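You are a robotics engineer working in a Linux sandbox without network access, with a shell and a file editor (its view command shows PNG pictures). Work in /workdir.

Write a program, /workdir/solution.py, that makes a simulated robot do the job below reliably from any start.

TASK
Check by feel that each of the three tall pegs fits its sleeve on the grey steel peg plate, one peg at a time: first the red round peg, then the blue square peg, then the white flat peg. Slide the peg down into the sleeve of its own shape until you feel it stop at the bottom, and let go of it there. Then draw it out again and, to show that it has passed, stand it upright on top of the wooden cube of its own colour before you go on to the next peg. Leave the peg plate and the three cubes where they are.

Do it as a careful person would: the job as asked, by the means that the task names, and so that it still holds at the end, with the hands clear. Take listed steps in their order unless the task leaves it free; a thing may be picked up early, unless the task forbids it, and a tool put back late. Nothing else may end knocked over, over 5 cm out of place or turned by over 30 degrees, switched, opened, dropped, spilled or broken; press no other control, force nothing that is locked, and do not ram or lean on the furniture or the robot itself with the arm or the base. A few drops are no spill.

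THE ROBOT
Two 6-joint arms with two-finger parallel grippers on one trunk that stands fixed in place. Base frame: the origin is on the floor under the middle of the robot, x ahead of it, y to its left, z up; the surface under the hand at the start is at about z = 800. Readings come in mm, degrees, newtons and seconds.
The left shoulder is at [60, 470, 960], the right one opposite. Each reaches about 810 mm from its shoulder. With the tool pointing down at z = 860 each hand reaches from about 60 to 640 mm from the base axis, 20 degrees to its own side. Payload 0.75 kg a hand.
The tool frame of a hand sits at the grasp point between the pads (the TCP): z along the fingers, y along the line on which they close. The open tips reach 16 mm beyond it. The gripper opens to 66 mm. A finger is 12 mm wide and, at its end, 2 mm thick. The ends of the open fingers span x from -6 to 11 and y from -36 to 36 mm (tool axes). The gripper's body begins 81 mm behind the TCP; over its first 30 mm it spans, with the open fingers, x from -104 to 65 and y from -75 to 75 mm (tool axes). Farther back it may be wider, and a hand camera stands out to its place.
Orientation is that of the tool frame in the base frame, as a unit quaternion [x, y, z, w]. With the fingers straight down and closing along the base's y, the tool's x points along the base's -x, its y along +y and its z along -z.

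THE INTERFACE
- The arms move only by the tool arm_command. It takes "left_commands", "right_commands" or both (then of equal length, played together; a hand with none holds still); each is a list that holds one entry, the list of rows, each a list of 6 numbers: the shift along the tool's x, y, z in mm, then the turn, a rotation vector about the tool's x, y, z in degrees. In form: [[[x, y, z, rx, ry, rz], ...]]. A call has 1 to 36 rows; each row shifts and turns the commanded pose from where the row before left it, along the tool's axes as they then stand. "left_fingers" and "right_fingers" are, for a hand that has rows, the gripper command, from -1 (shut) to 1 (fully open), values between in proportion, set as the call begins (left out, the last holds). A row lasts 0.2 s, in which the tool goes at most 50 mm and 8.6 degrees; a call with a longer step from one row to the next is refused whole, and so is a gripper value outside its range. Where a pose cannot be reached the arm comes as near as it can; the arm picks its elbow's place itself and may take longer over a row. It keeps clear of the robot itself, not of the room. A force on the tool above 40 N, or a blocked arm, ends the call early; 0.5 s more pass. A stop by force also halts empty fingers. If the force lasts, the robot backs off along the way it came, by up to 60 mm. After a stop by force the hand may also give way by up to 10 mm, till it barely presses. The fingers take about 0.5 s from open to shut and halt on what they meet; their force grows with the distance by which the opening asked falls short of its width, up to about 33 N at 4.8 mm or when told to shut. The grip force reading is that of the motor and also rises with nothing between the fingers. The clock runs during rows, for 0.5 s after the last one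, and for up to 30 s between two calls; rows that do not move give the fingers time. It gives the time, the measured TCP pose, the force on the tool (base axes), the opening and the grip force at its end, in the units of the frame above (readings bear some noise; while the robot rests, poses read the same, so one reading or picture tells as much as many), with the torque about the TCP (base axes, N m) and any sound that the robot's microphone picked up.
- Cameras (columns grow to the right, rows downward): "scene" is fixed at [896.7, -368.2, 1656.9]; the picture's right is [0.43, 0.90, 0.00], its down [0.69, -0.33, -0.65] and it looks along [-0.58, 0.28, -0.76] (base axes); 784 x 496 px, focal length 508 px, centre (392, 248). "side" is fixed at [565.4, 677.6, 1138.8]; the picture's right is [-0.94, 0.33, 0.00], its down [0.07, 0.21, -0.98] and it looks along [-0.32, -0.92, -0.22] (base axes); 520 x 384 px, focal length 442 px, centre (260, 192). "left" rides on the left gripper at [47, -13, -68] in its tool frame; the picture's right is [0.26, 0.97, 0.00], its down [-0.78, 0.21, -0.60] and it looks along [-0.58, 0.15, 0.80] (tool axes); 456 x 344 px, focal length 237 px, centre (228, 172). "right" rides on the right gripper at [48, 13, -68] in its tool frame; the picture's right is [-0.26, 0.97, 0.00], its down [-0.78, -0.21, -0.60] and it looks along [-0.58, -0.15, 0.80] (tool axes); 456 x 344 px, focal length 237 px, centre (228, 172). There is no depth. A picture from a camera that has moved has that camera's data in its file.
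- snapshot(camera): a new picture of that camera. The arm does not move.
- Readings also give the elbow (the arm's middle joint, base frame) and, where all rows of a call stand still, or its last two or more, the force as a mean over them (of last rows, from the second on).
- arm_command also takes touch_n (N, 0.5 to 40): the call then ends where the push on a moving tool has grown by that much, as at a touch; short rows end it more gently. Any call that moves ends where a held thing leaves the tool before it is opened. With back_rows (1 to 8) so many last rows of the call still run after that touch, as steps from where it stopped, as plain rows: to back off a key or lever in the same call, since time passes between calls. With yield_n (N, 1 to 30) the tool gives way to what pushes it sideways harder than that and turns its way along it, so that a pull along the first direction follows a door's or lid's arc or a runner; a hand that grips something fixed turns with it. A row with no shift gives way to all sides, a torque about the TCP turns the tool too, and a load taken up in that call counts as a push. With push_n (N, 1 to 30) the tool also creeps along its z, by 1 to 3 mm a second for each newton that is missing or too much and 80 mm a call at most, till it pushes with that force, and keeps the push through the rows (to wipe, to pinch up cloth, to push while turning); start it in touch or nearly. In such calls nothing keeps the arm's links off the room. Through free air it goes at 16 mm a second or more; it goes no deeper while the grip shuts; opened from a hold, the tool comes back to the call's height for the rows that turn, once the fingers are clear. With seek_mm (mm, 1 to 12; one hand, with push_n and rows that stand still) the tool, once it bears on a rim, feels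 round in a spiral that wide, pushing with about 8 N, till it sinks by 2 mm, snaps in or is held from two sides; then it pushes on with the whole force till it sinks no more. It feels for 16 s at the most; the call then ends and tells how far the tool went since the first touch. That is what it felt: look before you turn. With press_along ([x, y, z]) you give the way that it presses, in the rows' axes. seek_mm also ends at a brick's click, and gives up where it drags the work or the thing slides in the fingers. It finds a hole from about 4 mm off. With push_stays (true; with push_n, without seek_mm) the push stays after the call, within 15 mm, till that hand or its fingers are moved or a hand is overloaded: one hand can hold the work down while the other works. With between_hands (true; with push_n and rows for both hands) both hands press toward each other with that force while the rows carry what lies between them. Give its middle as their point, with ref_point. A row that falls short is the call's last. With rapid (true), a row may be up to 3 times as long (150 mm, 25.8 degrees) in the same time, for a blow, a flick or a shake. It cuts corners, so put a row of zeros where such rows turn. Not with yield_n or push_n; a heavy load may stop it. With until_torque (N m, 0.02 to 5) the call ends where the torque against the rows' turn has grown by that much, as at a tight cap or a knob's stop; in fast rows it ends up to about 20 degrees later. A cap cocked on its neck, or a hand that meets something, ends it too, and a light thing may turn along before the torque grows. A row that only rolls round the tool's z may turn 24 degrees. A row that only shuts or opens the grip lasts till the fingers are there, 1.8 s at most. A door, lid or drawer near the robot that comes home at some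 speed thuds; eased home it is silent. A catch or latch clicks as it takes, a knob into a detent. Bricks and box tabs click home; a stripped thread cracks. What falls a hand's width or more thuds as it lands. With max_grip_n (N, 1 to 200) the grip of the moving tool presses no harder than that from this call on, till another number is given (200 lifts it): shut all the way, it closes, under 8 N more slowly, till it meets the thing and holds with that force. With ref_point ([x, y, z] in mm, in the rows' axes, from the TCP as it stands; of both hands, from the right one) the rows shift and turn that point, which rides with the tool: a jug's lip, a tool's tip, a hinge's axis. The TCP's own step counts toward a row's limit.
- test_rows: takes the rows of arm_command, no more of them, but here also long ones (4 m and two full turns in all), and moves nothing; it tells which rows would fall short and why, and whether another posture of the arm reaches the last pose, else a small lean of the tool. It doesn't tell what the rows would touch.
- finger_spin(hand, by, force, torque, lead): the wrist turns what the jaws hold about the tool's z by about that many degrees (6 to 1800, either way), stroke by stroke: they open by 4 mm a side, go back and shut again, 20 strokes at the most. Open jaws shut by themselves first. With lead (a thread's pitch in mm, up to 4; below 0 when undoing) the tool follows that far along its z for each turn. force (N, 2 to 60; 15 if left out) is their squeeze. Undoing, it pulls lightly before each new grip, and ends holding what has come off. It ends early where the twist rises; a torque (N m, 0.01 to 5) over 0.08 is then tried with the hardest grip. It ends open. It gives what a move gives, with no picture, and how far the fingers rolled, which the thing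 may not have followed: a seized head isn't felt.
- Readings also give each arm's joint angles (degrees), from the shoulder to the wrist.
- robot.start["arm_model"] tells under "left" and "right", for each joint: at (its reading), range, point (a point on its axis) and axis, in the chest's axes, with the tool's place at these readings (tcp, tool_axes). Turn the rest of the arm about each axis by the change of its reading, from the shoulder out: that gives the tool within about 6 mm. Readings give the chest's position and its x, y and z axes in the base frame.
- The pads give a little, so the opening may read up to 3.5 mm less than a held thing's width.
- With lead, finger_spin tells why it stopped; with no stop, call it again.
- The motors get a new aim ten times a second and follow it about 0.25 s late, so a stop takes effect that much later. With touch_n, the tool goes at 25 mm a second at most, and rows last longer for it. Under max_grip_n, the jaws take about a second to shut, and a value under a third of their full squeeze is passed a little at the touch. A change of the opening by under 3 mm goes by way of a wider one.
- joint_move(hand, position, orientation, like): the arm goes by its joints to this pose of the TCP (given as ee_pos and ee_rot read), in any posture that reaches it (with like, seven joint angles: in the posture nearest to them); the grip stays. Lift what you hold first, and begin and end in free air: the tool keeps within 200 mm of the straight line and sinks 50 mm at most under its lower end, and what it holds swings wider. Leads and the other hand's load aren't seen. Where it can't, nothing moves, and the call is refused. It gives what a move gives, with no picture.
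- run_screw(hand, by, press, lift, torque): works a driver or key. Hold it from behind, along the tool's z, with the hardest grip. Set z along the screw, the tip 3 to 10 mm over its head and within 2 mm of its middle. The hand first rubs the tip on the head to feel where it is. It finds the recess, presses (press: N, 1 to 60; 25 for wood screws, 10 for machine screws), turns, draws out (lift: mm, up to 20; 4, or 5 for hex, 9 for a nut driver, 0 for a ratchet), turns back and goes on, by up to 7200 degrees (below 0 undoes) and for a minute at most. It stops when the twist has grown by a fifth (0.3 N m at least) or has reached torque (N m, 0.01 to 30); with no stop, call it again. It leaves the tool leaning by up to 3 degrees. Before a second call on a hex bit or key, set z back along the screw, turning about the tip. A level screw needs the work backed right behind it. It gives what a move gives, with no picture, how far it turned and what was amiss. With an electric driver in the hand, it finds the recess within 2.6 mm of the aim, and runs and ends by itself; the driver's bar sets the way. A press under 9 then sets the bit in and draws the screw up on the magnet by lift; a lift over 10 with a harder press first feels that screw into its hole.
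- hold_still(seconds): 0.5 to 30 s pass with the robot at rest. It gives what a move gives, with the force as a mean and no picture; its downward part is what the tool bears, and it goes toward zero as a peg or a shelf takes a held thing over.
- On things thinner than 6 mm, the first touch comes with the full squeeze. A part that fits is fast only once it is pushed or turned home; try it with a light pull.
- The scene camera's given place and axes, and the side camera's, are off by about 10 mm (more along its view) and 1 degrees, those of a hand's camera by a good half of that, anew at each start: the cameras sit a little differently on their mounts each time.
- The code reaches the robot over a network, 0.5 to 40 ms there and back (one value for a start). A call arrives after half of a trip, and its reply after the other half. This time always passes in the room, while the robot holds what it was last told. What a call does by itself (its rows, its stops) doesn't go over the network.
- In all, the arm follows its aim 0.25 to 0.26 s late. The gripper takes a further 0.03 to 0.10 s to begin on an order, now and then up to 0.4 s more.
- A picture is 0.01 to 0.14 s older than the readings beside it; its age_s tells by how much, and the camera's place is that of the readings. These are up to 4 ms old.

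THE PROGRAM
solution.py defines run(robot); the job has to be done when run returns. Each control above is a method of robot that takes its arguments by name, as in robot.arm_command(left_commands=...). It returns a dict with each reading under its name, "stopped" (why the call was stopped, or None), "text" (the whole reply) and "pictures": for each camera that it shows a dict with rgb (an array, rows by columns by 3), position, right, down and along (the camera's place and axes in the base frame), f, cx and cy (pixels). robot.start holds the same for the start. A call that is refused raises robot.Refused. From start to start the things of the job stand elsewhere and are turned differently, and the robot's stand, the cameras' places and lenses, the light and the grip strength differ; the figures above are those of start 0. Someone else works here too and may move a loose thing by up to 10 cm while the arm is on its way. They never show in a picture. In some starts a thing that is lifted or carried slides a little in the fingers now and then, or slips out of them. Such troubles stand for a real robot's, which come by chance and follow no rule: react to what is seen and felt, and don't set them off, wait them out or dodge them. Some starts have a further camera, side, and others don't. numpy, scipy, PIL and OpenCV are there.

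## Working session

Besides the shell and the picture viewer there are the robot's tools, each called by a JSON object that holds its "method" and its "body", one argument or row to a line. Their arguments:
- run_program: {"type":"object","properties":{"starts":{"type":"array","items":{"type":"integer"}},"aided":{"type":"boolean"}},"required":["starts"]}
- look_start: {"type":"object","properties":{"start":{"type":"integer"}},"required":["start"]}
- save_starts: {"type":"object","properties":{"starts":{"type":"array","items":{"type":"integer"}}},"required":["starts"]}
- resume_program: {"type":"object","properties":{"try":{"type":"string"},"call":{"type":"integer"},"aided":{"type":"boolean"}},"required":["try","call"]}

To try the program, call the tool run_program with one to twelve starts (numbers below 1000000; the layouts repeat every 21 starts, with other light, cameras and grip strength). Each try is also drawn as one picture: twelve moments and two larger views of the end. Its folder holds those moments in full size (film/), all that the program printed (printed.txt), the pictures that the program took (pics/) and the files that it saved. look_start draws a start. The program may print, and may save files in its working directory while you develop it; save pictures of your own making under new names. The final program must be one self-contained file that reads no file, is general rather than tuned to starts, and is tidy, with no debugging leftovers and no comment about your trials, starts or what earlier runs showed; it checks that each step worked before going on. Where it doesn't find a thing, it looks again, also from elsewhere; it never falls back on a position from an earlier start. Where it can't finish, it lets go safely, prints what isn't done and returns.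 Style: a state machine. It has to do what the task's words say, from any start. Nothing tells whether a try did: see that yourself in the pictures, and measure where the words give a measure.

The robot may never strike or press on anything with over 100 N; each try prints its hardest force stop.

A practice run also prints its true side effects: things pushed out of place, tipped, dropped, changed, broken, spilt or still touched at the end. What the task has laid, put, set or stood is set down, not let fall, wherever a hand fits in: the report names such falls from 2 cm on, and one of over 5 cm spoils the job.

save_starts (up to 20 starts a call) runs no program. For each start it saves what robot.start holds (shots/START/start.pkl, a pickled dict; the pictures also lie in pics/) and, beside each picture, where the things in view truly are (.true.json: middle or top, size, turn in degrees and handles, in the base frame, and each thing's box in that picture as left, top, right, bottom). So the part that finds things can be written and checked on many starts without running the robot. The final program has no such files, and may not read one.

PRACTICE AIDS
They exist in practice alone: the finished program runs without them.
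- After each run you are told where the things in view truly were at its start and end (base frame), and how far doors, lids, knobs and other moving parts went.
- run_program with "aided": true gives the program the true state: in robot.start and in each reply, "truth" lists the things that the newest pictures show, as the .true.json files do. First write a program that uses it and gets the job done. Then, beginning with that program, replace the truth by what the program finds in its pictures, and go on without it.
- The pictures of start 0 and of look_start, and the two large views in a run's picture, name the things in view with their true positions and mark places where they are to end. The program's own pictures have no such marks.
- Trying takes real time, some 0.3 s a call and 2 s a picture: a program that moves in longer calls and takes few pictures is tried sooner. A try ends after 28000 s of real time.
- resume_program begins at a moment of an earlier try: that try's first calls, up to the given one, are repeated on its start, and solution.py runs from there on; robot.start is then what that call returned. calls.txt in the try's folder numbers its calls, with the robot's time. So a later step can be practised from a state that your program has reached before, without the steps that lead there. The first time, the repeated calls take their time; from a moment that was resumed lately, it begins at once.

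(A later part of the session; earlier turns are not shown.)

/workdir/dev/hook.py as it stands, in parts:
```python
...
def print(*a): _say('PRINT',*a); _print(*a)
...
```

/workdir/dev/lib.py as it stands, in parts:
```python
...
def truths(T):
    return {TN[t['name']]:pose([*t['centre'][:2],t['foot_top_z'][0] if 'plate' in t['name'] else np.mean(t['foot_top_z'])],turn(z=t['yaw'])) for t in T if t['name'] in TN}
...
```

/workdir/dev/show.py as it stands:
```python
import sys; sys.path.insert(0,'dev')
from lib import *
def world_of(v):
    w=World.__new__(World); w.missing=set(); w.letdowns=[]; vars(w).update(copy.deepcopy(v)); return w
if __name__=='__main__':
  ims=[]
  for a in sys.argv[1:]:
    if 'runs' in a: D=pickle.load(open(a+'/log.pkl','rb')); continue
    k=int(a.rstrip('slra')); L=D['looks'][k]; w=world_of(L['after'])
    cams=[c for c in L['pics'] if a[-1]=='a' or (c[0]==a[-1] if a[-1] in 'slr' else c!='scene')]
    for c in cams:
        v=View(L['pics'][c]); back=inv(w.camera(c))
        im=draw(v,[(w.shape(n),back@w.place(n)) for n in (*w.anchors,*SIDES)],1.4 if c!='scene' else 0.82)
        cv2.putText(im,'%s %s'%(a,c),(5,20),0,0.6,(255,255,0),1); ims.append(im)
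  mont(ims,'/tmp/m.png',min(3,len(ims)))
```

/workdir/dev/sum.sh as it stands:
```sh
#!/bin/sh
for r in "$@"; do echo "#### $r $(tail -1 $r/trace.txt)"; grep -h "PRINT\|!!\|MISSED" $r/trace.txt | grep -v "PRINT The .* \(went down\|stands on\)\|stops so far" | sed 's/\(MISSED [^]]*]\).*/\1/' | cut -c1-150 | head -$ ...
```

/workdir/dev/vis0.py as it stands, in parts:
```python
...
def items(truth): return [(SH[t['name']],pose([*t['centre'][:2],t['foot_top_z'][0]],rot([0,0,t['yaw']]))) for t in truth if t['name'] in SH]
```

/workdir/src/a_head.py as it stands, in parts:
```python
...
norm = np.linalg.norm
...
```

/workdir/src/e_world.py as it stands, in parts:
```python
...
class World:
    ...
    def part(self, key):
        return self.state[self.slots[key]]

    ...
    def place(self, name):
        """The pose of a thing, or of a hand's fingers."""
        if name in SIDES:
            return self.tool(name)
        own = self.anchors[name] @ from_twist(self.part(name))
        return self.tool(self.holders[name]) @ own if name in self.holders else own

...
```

```bash
cd /workdir && dev/sum.sh runs/008*; grep -h "   plan" runs/008_start{3,8}/trace.txt | cut -c1-70 | uniq; grep -B3 -A14 "left the tool" runs/008_start8/trace.txt | cut -c1-150 | head -24
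```

```text
#### runs/008_start0 end calls 262 cpu 86
PRINT The white peg stopped 25 mm above its seat.
#### runs/008_start2 end calls 239 cpu 83
   look#22 1s MISSED ['blue cube']
#### runs/008_start3 end calls 273 cpu 89
#### runs/008_start8 end calls 282 cpu 97
     !! call 130 stopped in row 11 (left hand): the held thing left the tool; the commanded pose is now the measured one ['stopped in row 11 (left han
PRINT lift: the left arm stopped: stopped in row 11 (left hand): the held thing left the tool; the commanded pose is now the measured one
   plan left tilt 7 w 21 base plate cost 0.1 seat [311.2 145.  850.3]
   plan left tilt 8 w 21 base plate cost 0.1 seat [310.6 144.  850.3]
   plan left tilt -0 w 21 base red cube cost 0.0 seat [436.6 276.5 882
   plan left tilt -0 w 21 base red cube cost 0.0 seat [437.1 276.3 882
   plan left tilt 15 w 25 base plate cost 0.3 seat [381.4 144.6 850.5]
   plan left tilt 15 w 25 base plate cost 0.5 seat [381.3 144.8 850.6]
   plan left tilt 38 w 25 base blue cube cost 1.4 seat [557.   26.5 88
   plan left tilt 38 w 25 base blue cube cost 1.3 seat [557.2  26.4 88
   plan right tilt 60 w 41 base None cost 11.2 seat [300.   44.6 837.5
   plan right tilt 60 w 41 base None cost 5.6 seat [300.   44.3 837.5]
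   plan left tilt 7 w 15 base plate cost 0.1 seat [450.8 145.  850.8]
   plan left tilt 7 w 15 base plate cost 0.1 seat [451.3 145.5 850.8]
   plan left tilt 38 w 15 base white cube cost 1.2 seat [593.5  97.1 8
   plan left tilt 37 w 15 base white cube cost 1.1 seat [593.5  97.  8
   plan left tilt 7 w 21 base plate cost 0.1 seat [260.1 161.2 850.2]
   plan left tilt 7 w 21 base plate cost 0.1 seat [262.  159.9 850. ]
   plan left tilt -0 w 21 base red cube cost 0.0 seat [429.2 371.2 882
   plan left tilt -0 w 21 base red cube cost 0.0 seat [429.7 370.9 882
   plan left tilt 15 w 25 base plate cost 0.8 seat [333.2 158.5 850.6]
   plan left tilt 15 w 25 base plate cost 0.4 seat [333.2 158.6 850.5]
   plan left tilt 30 w 25 base blue cube cost 0.6 seat [524.2  75.1 88
   plan left tilt 30 w 25 base blue cube cost 0.7 seat [524.8  75.8 88
   plan left tilt 30 w 25 base blue cube cost 0.5 seat [525.2  76.  88
   plan right tilt 7 w 15 base None cost 3.2 seat [300.    8.9 837.5]
   plan right tilt 7 w 15 base None cost 3.2 seat [300.    7.9 837.5]
   plan left tilt 7 w 41 base plate cost 0.1 seat [402.9 158.9 851.1]
   plan left tilt 8 w 41 base plate cost 0.1 seat [403.1 158.9 851.2]
   plan left tilt 38 w 15 base white cube cost 1.5 seat [497.4 -31.4 8
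   plan left tilt 38 w 15 base white cube cost 1.4 seat [497.5 -31.2 8
     128 l to [334.6 158.1 873.1] err [ 0.2 -0.8  0.6] [-0.01  0.02 -0.19 -0.14  0.07  0.1 ] F [-2.9, 2.0, 3.9] w 53.0
== GRASP call 128 cpu 63 [('blue peg', 'blue cube')]
== LIFT call 129 cpu 63 [('blue peg', 'blue cube')]
     !! call 130 stopped in row 11 (left hand): the held thing left the tool; the commanded pose is now the measured one ['stopped in row 11 (left han
     130 l to [335.  158.  915.4] err [-0.2  0.1  1.3] [ 0.11 -0.2  -0.11 -0.48  0.14  0.44] F [-2.0, 0.9, -0.9] w 0.0
PRINT lift: the left arm stopped: stopped in row 11 (left hand): the held thing left the tool; the commanded pose is now the measured one
== RECOVER call 130 cpu 63 [('blue peg', 'blue cube')]
== PLAN call 132 cpu 63 [('blue peg', 'blue cube')]
== SEARCH call 132 cpu 63 [('blue peg', 'blue cube')]
     133 l to [ 340.   340.  1070.1] err [-2.   0.1  2. ] [ 0.36 -0.84  0.49 -0.75 -0.39  0.44] F [3.1, -2.7, -7.7] w 52.8
   look#21 4s  blue peg [-1.9  1.3 -1.1] ['0.26/0.29', '-0.20/0.96', '0.23/0.40']
== PLAN call 136 cpu 67 [('blue peg', 'blue cube')]
   plan left tilt 30 w 25 base blue cube cost 0.7 seat [524.8  75.8 882.5]
== APPROACH call 136 cpu 68 [('blue peg', 'blue cube')]
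     138 l to [304.1 160.3 924.2] err [ 0.1 -0.3  1.4] [-0.11 -0.19  0.05  0.33 -0.03 -0.17] F [0.9, -1.0, 6.6] w 52.8
   look#22 1s  blue peg [-0.3  0.9 -1. ] ['0.48/0.51']
     141 l to [332.3 158.1 879.6] err [-0.3  0.6  0.6] [ 0.03 -0.19  0.11 -0.13  0.04  0.71] F [-2.6, 3.3, 4.8] w 52.8
   look#23 1s  blue peg [-0.4  0.8 -0.9] ['0.54/0.57']
     144 l to [336.4 157.9 872.6] err [-1.   0.2 -0.4] [-0.08 -0.08  0.18 -0.02 -0.07  0.24] F [-6.5, 9.8, 4.5] w 52.8
== GRASP call 144 cpu 70 [('blue peg', 'blue cube')]
```

View /workdir/runs/008_start8/film.png

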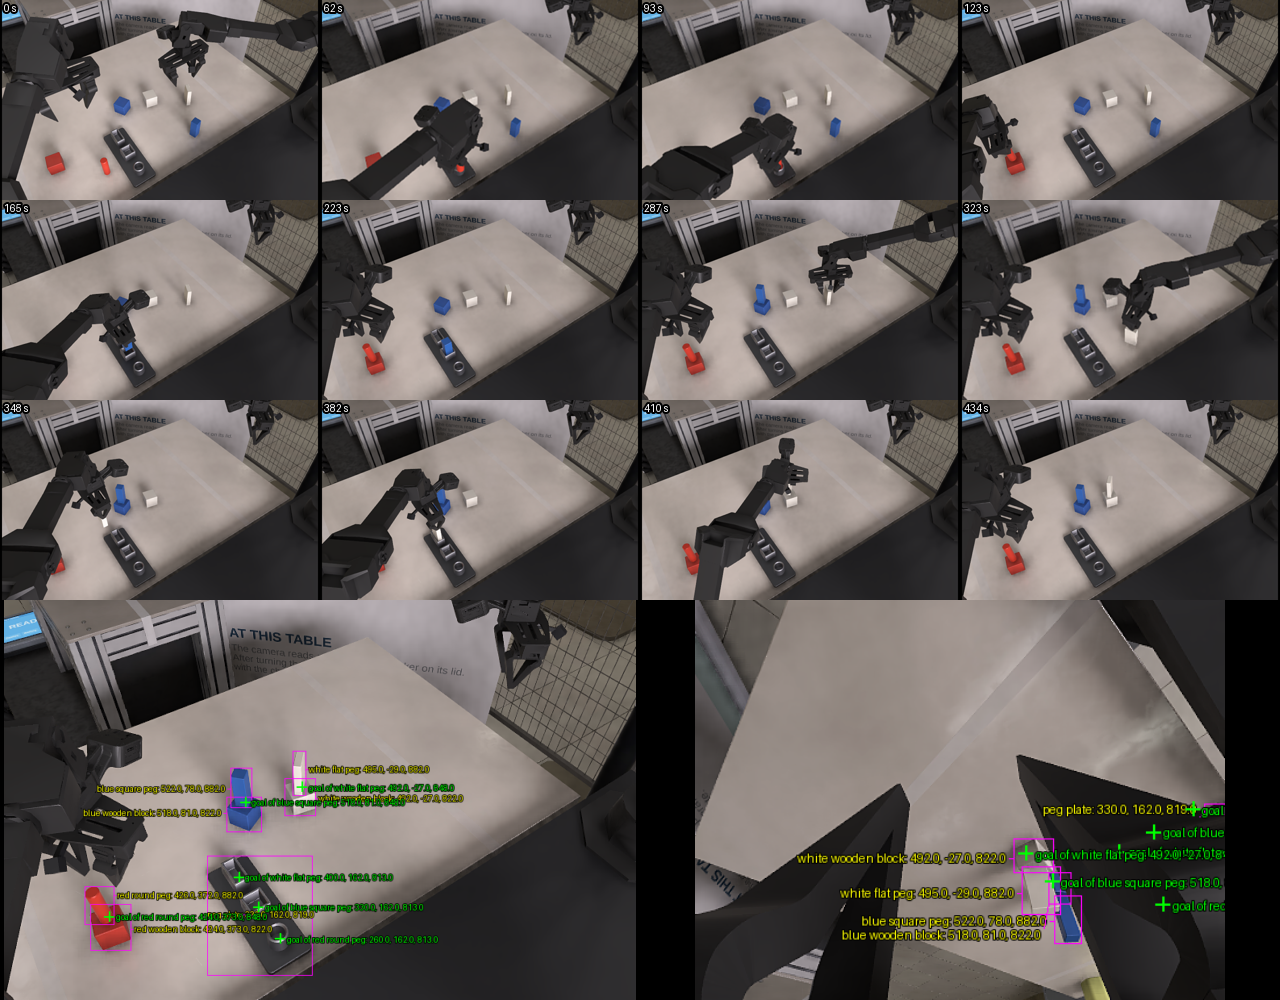

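{"method": "run_program", "body": {
  "starts": [5,6,9,10,11,12,13,14,15,17,18,19],
  "aided": true
}}

```text
start 5: the program ran to its end; ended at 377 s after 237 calls; force stops 0; side effects: none; picture: runs/009_start5/film.png
truly, at the start (base frame, mm): red round peg middle [220.0, 206.0, 837.0], turned -173.0 degrees; round sleeve top [260.0, 66.0, 813.0], turned 0.0 degrees; red wooden block middle [633.0, 201.0, 822.0], turned 39.0 degrees; blue square peg middle [322.0, -143.0, 837.0], turned -139.0 degrees; square sleeve top [330.0, 66.0, 813.0], turned 0.0 degrees; blue wooden block middle [410.0, 207.0, 822.0], turned 58.0 degrees; white flat peg middle [428.0, -175.0, 837.0], turned -80.0 degrees; flat sleeve top [400.0, 66.0, 813.0], turned 0.0 degrees; white wooden block middle [578.0, -136.0, 822.0], turned -98.0 degrees; peg plate middle [330.0, 66.0, 819.0], turned 0.0 degrees
truly, at the end (base frame, mm): red round peg middle [635.0, 199.0, 882.0], turned 43.0 degrees; round sleeve top [260.0, 66.0, 813.0], turned 0.0 degrees; red wooden block middle [633.0, 201.0, 822.0], turned 39.0 degrees; blue square peg middle [411.0, 206.0, 882.0], turned -47.0 degrees; square sleeve top [330.0, 66.0, 813.0], turned 0.0 degrees; blue wooden block middle [410.0, 207.0, 822.0], turned 58.0 degrees; white flat peg middle [581.0, -134.0, 882.0], turned -82.0 degrees; flat sleeve top [400.0, 66.0, 813.0], turned 0.0 degrees; white wooden block middle [578.0, -136.0, 822.0], turned -98.0 degrees; upper clamp knob middle [289.0, -645.0, 1109.0], turned to 0.0 degrees (shut 0.0, open 180.0); peg plate middle [330.0, 66.0, 819.0], turned 0.0 degrees
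truly, parts that move: upper clamp knob turns from 0 (shut) to 180 (open) degrees: 0 at the start, 0 to 0 on the way, 0 at the end
The red peg went down to the bottom of its sleeve.
The red peg stands on the red cube.
The blue peg went down to the bottom of its sleeve.
The blue peg stands on the blue cube.
The white peg went down to the bottom of its sleeve.
The white peg stands on the white cube.

start 6: the program ran to its end; ended at 364 s after 235 calls; force stops 0; side effects: none; picture: runs/009_start6/film.png
truly, at the start (base frame, mm): red round peg middle [214.0, 164.0, 837.0], turned -127.0 degrees; round sleeve top [300.0, -50.0, 813.0], turned 0.0 degrees; red wooden block middle [567.0, 183.0, 822.0], turned -40.0 degrees; blue square peg middle [402.0, -174.0, 837.0], turned 171.0 degrees; square sleeve top [370.0, -50.0, 813.0], turned 0.0 degrees; blue wooden block middle [542.0, -15.0, 822.0], turned 102.0 degrees; white flat peg middle [444.0, -290.0, 837.0], turned 94.0 degrees; flat sleeve top [440.0, -50.0, 813.0], turned 0.0 degrees; white wooden block middle [614.0, -165.0, 822.0], turned 154.0 degrees; peg plate middle [370.0, -50.0, 819.0], turned 0.0 degrees
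truly, at the end (base frame, mm): red round peg middle [569.0, 180.0, 882.0], turned -156.0 degrees; round sleeve top [300.0, -51.0, 813.0], turned 0.0 degrees; red wooden block middle [567.0, 183.0, 822.0], turned -40.0 degrees; blue square peg middle [543.0, -13.0, 882.0], turned -138.0 degrees; square sleeve top [370.0, -50.0, 813.0], turned 0.0 degrees; blue wooden block middle [542.0, -15.0, 822.0], turned 101.0 degrees; white flat peg middle [614.0, -165.0, 882.0], turned -147.0 degrees; flat sleeve top [440.0, -50.0, 813.0], turned 0.0 degrees; white wooden block middle [614.0, -165.0, 822.0], turned 154.0 degrees; peg plate middle [370.0, -50.0, 819.0], turned 0.0 degrees
The red peg went down to the bottom of its sleeve.
The red peg stands on the red cube.
The blue peg went down to the bottom of its sleeve.
The blue peg stands on the blue cube.
The white peg went down to the bottom of its sleeve.
The white peg stands on the white cube.

start 9: the program ran to its end; ended at 364 s after 245 calls; force stops 0; side effects: none; picture: runs/009_start9/film.png
truly, at the start (base frame, mm): red round peg middle [343.0, 420.0, 837.0], turned 132.0 degrees; round sleeve top [310.0, 210.0, 813.0], turned 0.0 degrees; red wooden block middle [417.0, 374.0, 822.0], turned 46.0 degrees; blue square peg middle [332.0, 131.0, 837.0], turned -99.0 degrees; square sleeve top [380.0, 210.0, 813.0], turned 0.0 degrees; blue wooden block middle [491.0, 112.0, 822.0], turned 131.0 degrees; white flat peg middle [444.0, -10.0, 837.0], turned 70.0 degrees; flat sleeve top [450.0, 210.0, 813.0], turned 0.0 degrees; white wooden block middle [585.0, 43.0, 822.0], turned -177.0 degrees; upper clamp knob middle [339.0, -645.0, 1109.0], turned to 0.0 degrees (shut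 0.0, open 180.0); peg plate middle [380.0, 210.0, 819.0], turned 0.0 degrees
truly, at the end (base frame, mm): red round peg middle [419.0, 374.0, 882.0], turned 169.0 degrees; round sleeve top [310.0, 210.0, 813.0], turned 0.0 degrees; red wooden block middle [418.0, 374.0, 822.0], turned 46.0 degrees; blue square peg middle [493.0, 111.0, 882.0], turned -124.0 degrees; square sleeve top [380.0, 210.0, 813.0], turned 0.0 degrees; blue wooden block middle [491.0, 112.0, 822.0], turned 131.0 degrees; white flat peg middle [590.0, 37.0, 882.0], turned 56.0 degrees; flat sleeve top [450.0, 210.0, 813.0], turned 0.0 degrees; white wooden block middle [585.0, 43.0, 822.0], turned -177.0 degrees; peg plate middle [380.0, 210.0, 819.0], turned 0.0 degrees; upper clamp knob middle [339.0, -645.0, 1109.0], turned to 0.0 degrees (shut 0.0, open 180.0)
truly, parts that move: upper clamp knob turns from 0 (shut) to 180 (open) degrees: 0 at the start, 0 to 0 on the way, 0 at the end
The red peg stopped 25 mm above its seat.
The red peg went down to the bottom of its sleeve.
The red peg stands on the red cube.
The blue peg went down to the bottom of its sleeve.
The blue peg stands on the blue cube.
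The white peg went down to the bottom of its sleeve.
The white peg stands on the white cube.

start 10: the program ran to its end; ended at 430 s after 265 calls; force stops 0; side effects: none; picture: runs/009_start10/film.png
truly, at the start (base frame, mm): red round peg middle [264.0, 253.0, 837.0], turned 26.0 degrees; round sleeve top [260.0, 111.0, 813.0], turned 0.0 degrees; red wooden block middle [570.0, 305.0, 822.0], turned -106.0 degrees; blue square peg middle [432.0, -99.0, 837.0], turned -75.0 degrees; square sleeve top [330.0, 111.0, 813.0], turned 0.0 degrees; blue wooden block middle [545.0, 236.0, 822.0], turned -71.0 degrees; white flat peg middle [511.0, -88.0, 837.0], turned 20.0 degrees; flat sleeve top [400.0, 111.0, 813.0], turned 0.0 degrees; white wooden block middle [490.0, 37.0, 822.0], turned -36.0 degrees; peg plate middle [330.0, 111.0, 819.0], turned 0.0 degrees
truly, at the end (base frame, mm): red round peg middle [572.0, 303.0, 882.0], turned 87.0 degrees; round sleeve top [260.0, 111.0, 813.0], turned 0.0 degrees; red wooden block middle [570.0, 305.0, 822.0], turned -106.0 degrees; blue square peg middle [548.0, 235.0, 882.0], turned 109.0 degrees; square sleeve top [330.0, 111.0, 813.0], turned 0.0 degrees; blue wooden block middle [545.0, 236.0, 822.0], turned -71.0 degrees; white flat peg middle [493.0, 36.0, 882.0], turned 130.0 degrees; flat sleeve top [400.0, 111.0, 813.0], turned 0.0 degrees; white wooden block middle [490.0, 37.0, 822.0], turned -36.0 degrees; peg plate middle [330.0, 111.0, 819.0], turned 0.0 degrees
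The red peg went down to the bottom of its sleeve.
The red peg stands on the red cube.
The blue peg went down to the bottom of its sleeve.
The blue peg stands on the blue cube.
The white peg went down to the bottom of its sleeve.
The white peg stands on the white cube.

start 11: the program ran to its end; ended at 379 s after 242 calls; force stops 0; side effects: none; picture: runs/009_start11/film.png
truly, at the start (base frame, mm): red round peg middle [260.0, 151.0, 837.0], turned 119.0 degrees; round sleeve top [325.0, 0.0, 813.0], turned 0.0 degrees; red wooden block middle [630.0, 194.0, 822.0], turned -61.0 degrees; blue square peg middle [397.0, -222.0, 837.0], turned -180.0 degrees; square sleeve top [395.0, 0.0, 813.0], turned 0.0 degrees; blue wooden block middle [602.0, 12.0, 822.0], turned 24.0 degrees; white flat peg middle [559.0, -251.0, 837.0], turned 22.0 degrees; flat sleeve top [465.0, 0.0, 813.0], turned 0.0 degrees; white wooden block middle [411.0, -103.0, 822.0], turned -63.0 degrees; peg plate middle [395.0, 0.0, 819.0], turned 0.0 degrees
truly, at the end (base frame, mm): red round peg middle [631.0, 193.0, 882.0], turned 40.0 degrees; round sleeve top [325.0, -1.0, 813.0], turned 0.0 degrees; red wooden block middle [630.0, 194.0, 822.0], turned -61.0 degrees; blue square peg middle [604.0, 11.0, 882.0], turned 143.0 degrees; square sleeve top [395.0, -1.0, 813.0], turned 0.0 degrees; blue wooden block middle [602.0, 12.0, 822.0], turned 24.0 degrees; white flat peg middle [412.0, -103.0, 882.0], turned -109.0 degrees; flat sleeve top [465.0, 0.0, 813.0], turned 0.0 degrees; white wooden block middle [411.0, -103.0, 822.0], turned -63.0 degrees; upper clamp knob middle [289.0, -745.0, 1109.0], turned to 0.0 degrees (shut 0.0, open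 180.0); peg plate middle [395.0, -1.0, 819.0], turned 0.0 degrees
truly, parts that move: upper clamp knob turns from 0 (shut) to 180 (open) degrees: 0 at the start, 0 to 0 on the way, 0 at the end
The red peg went down to the bottom of its sleeve.
The red peg stands on the red cube.
The blue peg went down to the bottom of its sleeve.
The blue peg stands on the blue cube.
The white peg went down to the bottom of its sleeve.
The white peg stands on the white cube.

start 12: the program ran to its end; ended at 388 s after 249 calls; force stops 0; side effects: none; picture: runs/009_start12/film.png
truly, at the start (base frame, mm): red round peg middle [342.0, 231.0, 837.0], turned -130.0 degrees; round sleeve top [313.0, 50.0, 813.0], turned 0.0 degrees; red wooden block middle [672.0, 120.0, 822.0], turned 89.0 degrees; blue square peg middle [265.0, -91.0, 837.0], turned -78.0 degrees; square sleeve top [383.0, 50.0, 813.0], turned 0.0 degrees; blue wooden block middle [433.0, 143.0, 822.0], turned 36.0 degrees; white flat peg middle [479.0, -76.0, 837.0], turned -13.0 degrees; flat sleeve top [453.0, 50.0, 813.0], turned 0.0 degrees; white wooden block middle [611.0, -56.0, 822.0], turned 70.0 degrees; peg plate middle [383.0, 50.0, 819.0], turned 0.0 degrees
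truly, at the end (base frame, mm): red round peg middle [674.0, 119.0, 882.0], turned 106.0 degrees; round sleeve top [313.0, 50.0, 813.0], turned 0.0 degrees; red wooden block middle [672.0, 120.0, 822.0], turned 89.0 degrees; blue square peg middle [435.0, 141.0, 882.0], turned 5.0 degrees; square sleeve top [383.0, 50.0, 813.0], turned 0.0 degrees; blue wooden block middle [433.0, 143.0, 822.0], turned 36.0 degrees; white flat peg middle [613.0, -53.0, 882.0], turned -33.0 degrees; flat sleeve top [453.0, 50.0, 813.0], turned 0.0 degrees; white wooden block middle [611.0, -56.0, 822.0], turned 70.0 degrees; upper clamp knob middle [289.0, -695.0, 1109.0], turned to 0.0 degrees (shut 0.0, open 180.0); peg plate middle [383.0, 50.0, 819.0], turned 0.0 degrees
truly, parts that move: upper clamp knob turns from 0 (shut) to 180 (open) degrees: 0 at the start, 0 to 0 on the way, 0 at the end
The red peg stopped 25 mm above its seat.
The red peg went down to the bottom of its sleeve.
The red peg stands on the red cube.
The blue peg went down to the bottom of its sleeve.
The blue peg stands on the blue cube.
The white peg went down to the bottom of its sleeve.
The white peg stands on the white cube.

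start 13: the program ran to its end; ended at 373 s after 229 calls; force stops 0; side effects: none; picture: runs/009_start13/film.png
truly, at the start (base frame, mm): red round peg middle [392.0, 65.0, 837.0], turned 114.0 degrees; round sleeve top [260.0, -102.0, 813.0], turned 0.0 degrees; red wooden block middle [596.0, 80.0, 822.0], turned -79.0 degrees; blue square peg middle [293.0, -392.0, 837.0], turned 1.0 degrees; square sleeve top [330.0, -102.0, 813.0], turned 0.0 degrees; blue wooden block middle [605.0, -57.0, 822.0], turned -144.0 degrees; white flat peg middle [421.0, -243.0, 837.0], turned 78.0 degrees; flat sleeve top [400.0, -102.0, 813.0], turned 0.0 degrees; white wooden block middle [364.0, -225.0, 822.0], turned 28.0 degrees; peg plate middle [330.0, -102.0, 819.0], turned 0.0 degrees; upper clamp knob middle [289.0, -695.0, 1109.0], turned to 0.0 degrees (shut 0.0, open 180.0)
truly, at the end (base frame, mm): red round peg middle [598.0, 78.0, 882.0], turned 22.0 degrees; round sleeve top [260.0, -103.0, 813.0], turned 0.0 degrees; red wooden block middle [596.0, 80.0, 822.0], turned -79.0 degrees; blue square peg middle [607.0, -56.0, 882.0], turned -39.0 degrees; square sleeve top [330.0, -103.0, 813.0], turned 0.0 degrees; blue wooden block middle [605.0, -57.0, 822.0], turned -144.0 degrees; white flat peg middle [365.0, -225.0, 882.0], turned 133.0 degrees; flat sleeve top [400.0, -102.0, 813.0], turned 0.0 degrees; white wooden block middle [364.0, -225.0, 822.0], turned 28.0 degrees; peg plate middle [330.0, -103.0, 819.0], turned 0.0 degrees; upper clamp knob middle [289.0, -695.0, 1109.0], turned to 0.0 degrees (shut 0.0, open 180.0)
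truly, parts that move: upper clamp knob turns from 0 (shut) to 180 (open) degrees: 0 at the start, 0 to 0 on the way, 0 at the end
The red peg went down to the bottom of its sleeve.
The red peg stands on the red cube.
The blue peg went down to the bottom of its sleeve.
The blue peg stands on the blue cube.
The white peg went down to the bottom of its sleeve.
The white peg stands on the white cube.

start 14: the program ran to its end; ended at 413 s after 275 calls; force stops 0; side effects: none; picture: runs/009_start14/film.png
truly, at the start (base frame, mm): red round peg middle [323.0, 224.0, 837.0], turned -53.0 degrees; round sleeve top [260.0, 153.0, 813.0], turned 0.0 degrees; red wooden block middle [581.0, 351.0, 822.0], turned -49.0 degrees; blue square peg middle [222.0, -46.0, 837.0], turned -146.0 degrees; square sleeve top [330.0, 153.0, 813.0], turned 0.0 degrees; blue wooden block middle [561.0, 65.0, 822.0], turned 42.0 degrees; white flat peg middle [419.0, -137.0, 837.0], turned 27.0 degrees; flat sleeve top [400.0, 153.0, 813.0], turned 0.0 degrees; white wooden block middle [385.0, 53.0, 822.0], turned 55.0 degrees; peg plate middle [330.0, 153.0, 819.0], turned 0.0 degrees
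truly, at the end (base frame, mm): red round peg middle [582.0, 350.0, 882.0], turned -6.0 degrees; round sleeve top [260.0, 153.0, 813.0], turned 0.0 degrees; red wooden block middle [581.0, 351.0, 822.0], turned -49.0 degrees; blue square peg middle [562.0, 64.0, 882.0], turned 147.0 degrees; square sleeve top [330.0, 153.0, 813.0], turned 0.0 degrees; blue wooden block middle [561.0, 65.0, 822.0], turned 42.0 degrees; white flat peg middle [387.0, 50.0, 882.0], turned -50.0 degrees; flat sleeve top [400.0, 153.0, 813.0], turned 0.0 degrees; white wooden block middle [385.0, 53.0, 822.0], turned 55.0 degrees; peg plate middle [330.0, 153.0, 819.0], turned 0.0 degrees; upper clamp knob middle [289.0, -695.0, 1109.0], turned to 0.0 degrees (shut 0.0, open 180.0)
truly, parts that move: upper clamp knob turns from 0 (shut) to 180 (open) degrees: 0 at the start, 0 to 0 on the way, 0 at the end
The red peg went down to the bottom of its sleeve.
The red peg stands on the red cube.
The blue peg stopped 25 mm above its seat.
The blue peg went down to the bottom of its sleeve.
The blue peg stands on the blue cube.
The white peg stopped 7 mm above its seat.
The white peg went down to the bottom of its sleeve.
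The white peg stands on the white cube.

start 15: the program ran to its end; ended at 424 s after 266 calls; force stops 0; side effects: none; picture: runs/009_start15/film.png
truly, at the start (base frame, mm): red round peg middle [369.0, 272.0, 837.0], turned -96.0 degrees; round sleeve top [260.0, 116.0, 813.0], turned 0.0 degrees; red wooden block middle [467.0, 261.0, 822.0], turned 169.0 degrees; blue square peg middle [244.0, -139.0, 837.0], turned 165.0 degrees; square sleeve top [330.0, 116.0, 813.0], turned 0.0 degrees; blue wooden block middle [519.0, 154.0, 822.0], turned -100.0 degrees; white flat peg middle [441.0, -139.0, 837.0], turned 143.0 degrees; flat sleeve top [400.0, 116.0, 813.0], turned 0.0 degrees; white wooden block middle [583.0, -39.0, 822.0], turned 40.0 degrees; peg plate middle [330.0, 116.0, 819.0], turned 0.0 degrees
truly, at the end (base frame, mm): red round peg middle [468.0, 260.0, 882.0], turned -81.0 degrees; round sleeve top [260.0, 116.0, 813.0], turned 0.0 degrees; red wooden block middle [467.0, 261.0, 822.0], turned 169.0 degrees; blue square peg middle [519.0, 154.0, 882.0], turned -129.0 degrees; square sleeve top [330.0, 116.0, 813.0], turned 0.0 degrees; blue wooden block middle [519.0, 154.0, 822.0], turned -99.0 degrees; white flat peg middle [584.0, -38.0, 882.0], turned 101.0 degrees; flat sleeve top [400.0, 116.0, 813.0], turned 0.0 degrees; white wooden block middle [583.0, -39.0, 822.0], turned 40.0 degrees; peg plate middle [330.0, 116.0, 819.0], turned 0.0 degrees
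The red peg went down to the bottom of its sleeve.
The red peg stands on the red cube.
The blue peg went down to the bottom of its sleeve.
The blue peg stands on the blue cube.
The white peg went down to the bottom of its sleeve.
The white peg stands on the white cube.

start 17: the program ran to its end; ended at 395 s after 250 calls; force stops 0; side effects: none; picture: runs/009_start17/film.png
truly, at the start (base frame, mm): red round peg middle [294.0, 236.0, 837.0], turned 155.0 degrees; round sleeve top [260.0, 112.0, 813.0], turned 0.0 degrees; red wooden block middle [580.0, 329.0, 822.0], turned 76.0 degrees; blue square peg middle [229.0, -107.0, 837.0], turned 11.0 degrees; square sleeve top [330.0, 112.0, 813.0], turned 0.0 degrees; blue wooden block middle [532.0, 176.0, 822.0], turned -160.0 degrees; white flat peg middle [352.0, -181.0, 837.0], turned 176.0 degrees; flat sleeve top [400.0, 112.0, 813.0], turned 0.0 degrees; white wooden block middle [399.0, -13.0, 822.0], turned -59.0 degrees; peg plate middle [330.0, 112.0, 819.0], turned 0.0 degrees
truly, at the end (base frame, mm): red round peg middle [584.0, 326.0, 882.0], turned -2.0 degrees; round sleeve top [260.0, 112.0, 813.0], turned 0.0 degrees; red wooden block middle [581.0, 329.0, 822.0], turned 76.0 degrees; blue square peg middle [534.0, 174.0, 882.0], turned -24.0 degrees; square sleeve top [330.0, 112.0, 813.0], turned 0.0 degrees; blue wooden block middle [532.0, 176.0, 822.0], turned -160.0 degrees; white flat peg middle [400.0, -16.0, 882.0], turned 122.0 degrees; flat sleeve top [400.0, 112.0, 813.0], turned 0.0 degrees; white wooden block middle [399.0, -13.0, 822.0], turned -59.0 degrees; peg plate middle [330.0, 112.0, 819.0], turned 0.0 degrees
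truly, parts that move: upper clamp knob turns from 0 (shut) to 180 (open) degrees: 0 at the start, 0 to 0 on the way, 0 at the end
The red peg went down to the bottom of its sleeve.
The red peg stands on the red cube.
The blue peg went down to the bottom of its sleeve.
The blue peg stands on the blue cube.
The white peg went down to the bottom of its sleeve.
The white peg stands on the white cube.

start 18: the program ran to its end; ended at 379 s after 242 calls; force stops 0; side effects: none; picture: runs/009_start18/film.png
truly, at the start (base frame, mm): red round peg middle [328.0, 423.0, 837.0], turned -39.0 degrees; round sleeve top [260.0, 143.0, 813.0], turned 0.0 degrees; red wooden block middle [478.0, 243.0, 822.0], turned 158.0 degrees; blue square peg middle [327.0, -60.0, 837.0], turned -12.0 degrees; square sleeve top [330.0, 143.0, 813.0], turned 0.0 degrees; blue wooden block middle [555.0, 204.0, 822.0], turned 44.0 degrees; white flat peg middle [362.0, 50.0, 837.0], turned -129.0 degrees; flat sleeve top [400.0, 143.0, 813.0], turned 0.0 degrees; white wooden block middle [520.0, 52.0, 822.0], turned -104.0 degrees; peg plate middle [330.0, 143.0, 819.0], turned 0.0 degrees
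truly, at the end (base frame, mm): red round peg middle [479.0, 242.0, 882.0], turned 28.0 degrees; round sleeve top [260.0, 143.0, 813.0], turned 0.0 degrees; red wooden block middle [478.0, 243.0, 822.0], turned 158.0 degrees; blue square peg middle [558.0, 202.0, 882.0], turned -31.0 degrees; square sleeve top [330.0, 143.0, 813.0], turned 0.0 degrees; blue wooden block middle [555.0, 204.0, 822.0], turned 44.0 degrees; white flat peg middle [522.0, 49.0, 882.0], turned 136.0 degrees; flat sleeve top [400.0, 143.0, 813.0], turned 0.0 degrees; white wooden block middle [520.0, 51.0, 822.0], turned -104.0 degrees; upper clamp knob middle [289.0, -645.0, 1109.0], turned to 0.0 degrees (shut 0.0, open 180.0); peg plate middle [330.0, 143.0, 819.0], turned 0.0 degrees
truly, parts that move: upper clamp knob turns from 0 (shut) to 180 (open) degrees: 0 at the start, 0 to 0 on the way, 0 at the end
The red peg went down to the bottom of its sleeve.
The red peg stands on the red cube.
The blue peg went down to the bottom of its sleeve.
The blue peg stands on the blue cube.
The white peg went down to the bottom of its sleeve.
The white peg stands on the white cube.

start 19: the program ran to its end; ended at 437 s after 276 calls; force stops 0; side effects: none; picture: runs/009_start19/film.png
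truly, at the start (base frame, mm): red round peg middle [330.0, 305.0, 837.0], turned 118.0 degrees; round sleeve top [357.0, 100.0, 813.0], turned 0.0 degrees; red wooden block middle [631.0, 201.0, 822.0], turned 179.0 degrees; blue square peg middle [350.0, -54.0, 837.0], turned -52.0 degrees; square sleeve top [427.0, 100.0, 813.0], turned 0.0 degrees; blue wooden block middle [649.0, 97.0, 822.0], turned 85.0 degrees; white flat peg middle [504.0, -171.0, 837.0], turned 37.0 degrees; flat sleeve top [497.0, 100.0, 813.0], turned 0.0 degrees; white wooden block middle [540.0, -12.0, 822.0], turned 135.0 degrees; peg plate middle [427.0, 100.0, 819.0], turned 0.0 degrees
truly, at the end (base frame, mm): red round peg middle [633.0, 199.0, 882.0], turned 176.0 degrees; round sleeve top [357.0, 100.0, 813.0], turned 0.0 degrees; red wooden block middle [631.0, 201.0, 822.0], turned 178.0 degrees; blue square peg middle [652.0, 96.0, 882.0], turned -5.0 degrees; square sleeve top [427.0, 100.0, 813.0], turned 0.0 degrees; blue wooden block middle [649.0, 97.0, 822.0], turned 85.0 degrees; white flat peg middle [542.0, -14.0, 882.0], turned 120.0 degrees; flat sleeve top [497.0, 100.0, 813.0], turned 0.0 degrees; white wooden block middle [540.0, -12.0, 822.0], turned 134.0 degrees; upper clamp knob middle [339.0, -645.0, 1109.0], turned to 0.0 degrees (shut 0.0, open 180.0); peg plate middle [427.0, 100.0, 819.0], turned 0.0 degrees
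truly, parts that move: upper clamp knob turns from 0 (shut) to 180 (open) degrees: 0 at the start, 0 to 0 on the way, 0 at the end
The red peg went down to the bottom of its sleeve.
The red peg stands on the red cube.
The blue peg went down to the bottom of its sleeve.
The blue peg stands on the blue cube.
The white peg went down to the bottom of its sleeve.
The white peg stands on the white cube.
```

```bash
cd /workdir && export OMP_NUM_THREADS=1 && cat > dev/scan.py <<'E'
import sys; sys.path.insert(0,'dev')
from show import *
np.set_printoptions(precision=1)
for r in sys.argv[1:]:
    D=pickle.load(open(r+'/log.pkl','rb')); last={}; o=[]; held=set(); worst={}
    for k,L in enumerate(D['looks']):
        w=world_of(L['after']); b=world_of(L['before']); P=truths(L['truth'].values())
        for n in P:
            if n in w.holders: last.pop(n,None); continue
            if n in last and norm(P[n][:3,3]-last[n])>6: o.append('%d MOVED %s %s'%(k,n,P[n][:3,3]-last[n]))
            last[n]=P[n][:3,3]
        for n in w.holders:
            last.pop(n,None)
            d=w.part(n)-b.part(n)
            if norm(d[:3])>3.5 or norm(d[3:5])>4: o.append('%d slid %s %s'%(k,n,d))
        errs={n:w.place(n)[:3,3]-P[n][:3,3] for n in P if n in w.anchors}
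        if errs:
          mean=np.median(list(errs.values()),0)
          for n,e in errs.items():
            if norm(e-mean)>max(6,worst.get(n,(0,))[0]): worst[n]=(norm(e-mean),k,e-mean)
        if w.missing: o.append('%d missing %s'%(k,','.join(w.missing)))
    print(r[5:],' | '.join(o[:9]),*['ERR %s %d %s'%(n,*x[1:]) for n,x in worst.items()])
E
python3 dev/scan.py runs/008* runs/009* | cut -c1-420; grep -B9 "stopped 7" runs/009_start14/trace.txt | cut -c1-140
```

```text
008_start0 27 slid white peg [ 0.3 -0.1 -4.8  0.  -0.9 -0.3]
008_start2 27 slid white peg [  3.6   0.2 -27.4  -0.2   0.4  -0.4] | 37 missing white cube
008_start3 27 slid white peg [-0.  -2.2 -6.6 -8.9  0.2 -0. ]
008_start8 
009_start10 
009_start11 
009_start12 32 missing blue peg
009_start13 
009_start14 33 slid white peg [-0.1  0.  -6.5  0.4  0.   0.1]
009_start15 
009_start17 15 slid blue peg [  0.5  -0.6 -33.6  -0.1  -0.7   0.4]
009_start18 
009_start19 27 slid white peg [ 0.1  0.2 -3.6 -0.1  2.   0.1]
009_start5 
009_start6 
009_start9 
     198 l to [388.6 154.2 898.8] err [0.8 0.9 1.9] [ 0.13 -0.21 -0.15  0.4   0.23 -0.13] F [-0.2, -0.1, 5.9] w 40.0
     199 l to [388.5 154.  896.8] err [0.6 0.6 1.7] [ 0.01 -0.34  0.15  0.12 -0.28 -0.14] F [2.0, 0.3, 5.9] w 40.0
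     200 l to [388.4 154.  894.8] err [-0.   0.1  2.3] [ 0.02 -0.31  0.    0.1   0.1  -0.1 ] F [0.9, 0.8, 5.5] w 40.0
     201 l to [388.5 154.1 892.8] err [-0.2 -0.3  1.7] [-0.05 -0.19 -0.11  0.23  0.17 -0.19] F [0.5, 1.3, 5.2] w 40.0
     202 l to [388.7 154.3 888.8] err [0.2 0.  2. ] [ 0.08 -0.18 -0.09 -0.    0.27  0.37] F [0.9, -1.5, 5.0] w 40.0
     203 l to [388.7 154.4 884.8] err [ 0.3 -0.2  1.9] [ 0.07 -0.15 -0.11 -0.06  0.23  0.27] F [1.4, -1.0, 5.7] w 40.0
     204 l to [388.7 154.5 880.8] err [ 0.3 -0.8  1.9] [ 0.03 -0.09 -0.18 -0.14  0.27  0.39] F [1.4, -0.2, 5.5] w 40.0
     205 l to [388.7 154.8 876.8] err [ 0.8 -1.3  4.7] [ 0.04 -0.34 -0.35 -0.04  0.46 -0.19] F [-2.9, 3.0, 7.5] w 40.0
     206 l to [388.5 155.2 874.8] err [ 1.4 -2.1  6.7] [-0.06 -0.56 -0.4  -0.02  0.28 -0.57] F [-0.1, 1.8, 10.1] w 40.0
PRINT The white peg stopped 7 mm above its seat.
```

```bash
cd /workdir && export OMP_NUM_THREADS=1 && grep -h "look#2[6-9]" runs/008_start2/trace.txt | cut -c1-200;  grep -h "look#1[4-7]" runs/009_start17/trace.txt | cut -c1-200; grep -h "look#3[1-6]" runs/009_start14/trace.txt | cut -c1-200; python3 dev/show.py runs/008_start2 27 28 runs/009_start17 15 16 runs/009_start14 33 35
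```

```text
   look#26 1s  white peg [-0.7 -0.9  0. ] ['0.49/0.78']
   look#27 1s  plate [-1.2  0.8 -0.8] ['0.49/0.56'] | white peg [ 0.1 -0.  -0.1] ['0.19/0.86', '0.29/0.86', '0.80/0.86']
   look#28 1s  plate [-0.9  0.7 -0.8] ['0.51/0.61'] | white peg [-0.6 -0.4 -0.3] ['0.76/0.86']
   look#29 1s  plate [-0.8  0.4 -0.8] ['0.22/0.25'] | white peg [-1.   0.1 -0.1] ['0.55/0.74']
   look#14 1s  blue peg [-1.6  1.3 -0.1] ['0.75/0.78']
   look#15 2s  plate [-0.8  1.  -0.6] ['0.55/0.59'] | blue peg [-0.7  1.1 -0.8] ['-0.25/0.68', '-0.25/0.68', '0.67/0.68']
   look#16 1s  plate [-1.   0.7 -0.6] ['0.46/0.49'] | blue peg [-0.5 -0.   0. ] ['0.54/0.57']
   look#17 1s  plate [-1.5  0.6 -0.6] ['0.39/0.42'] | blue peg [-0.2  0.5 -0.2] ['0.54/0.57']
   look#31 1s  plate [-0.9  0.3 -0.3] ['0.06/0.06'] | white peg [-0.8  0.6  5.5] ['0.47/0.60']
   look#32 1s  plate [-1.   0.4 -0.3] ['0.05/0.05'] | white peg [-0.1  0.1  5.5] ['0.47/0.60']
   look#33 1s  plate [-1.3  0.2 -0.2] ['0.58/0.62'] | white peg [ 0.8  1.  -1.1] ['0.36/0.60', '0.51/0.60', '0.55/0.60']
   look#34 1s  plate [-1.1  0.1 -0.2] ['0.06/0.06'] | white peg [ 0.   0.2 -0.4] ['0.48/0.57']
   look#35 1s  plate [-1.   0.1 -0.2] ['0.05/0.05'] | white peg [-0.   0.4 -1.6] ['0.51/0.56']
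   look#36 1s  white peg [-0.4 -0.1 -0.6] ['0.37/0.50']
```

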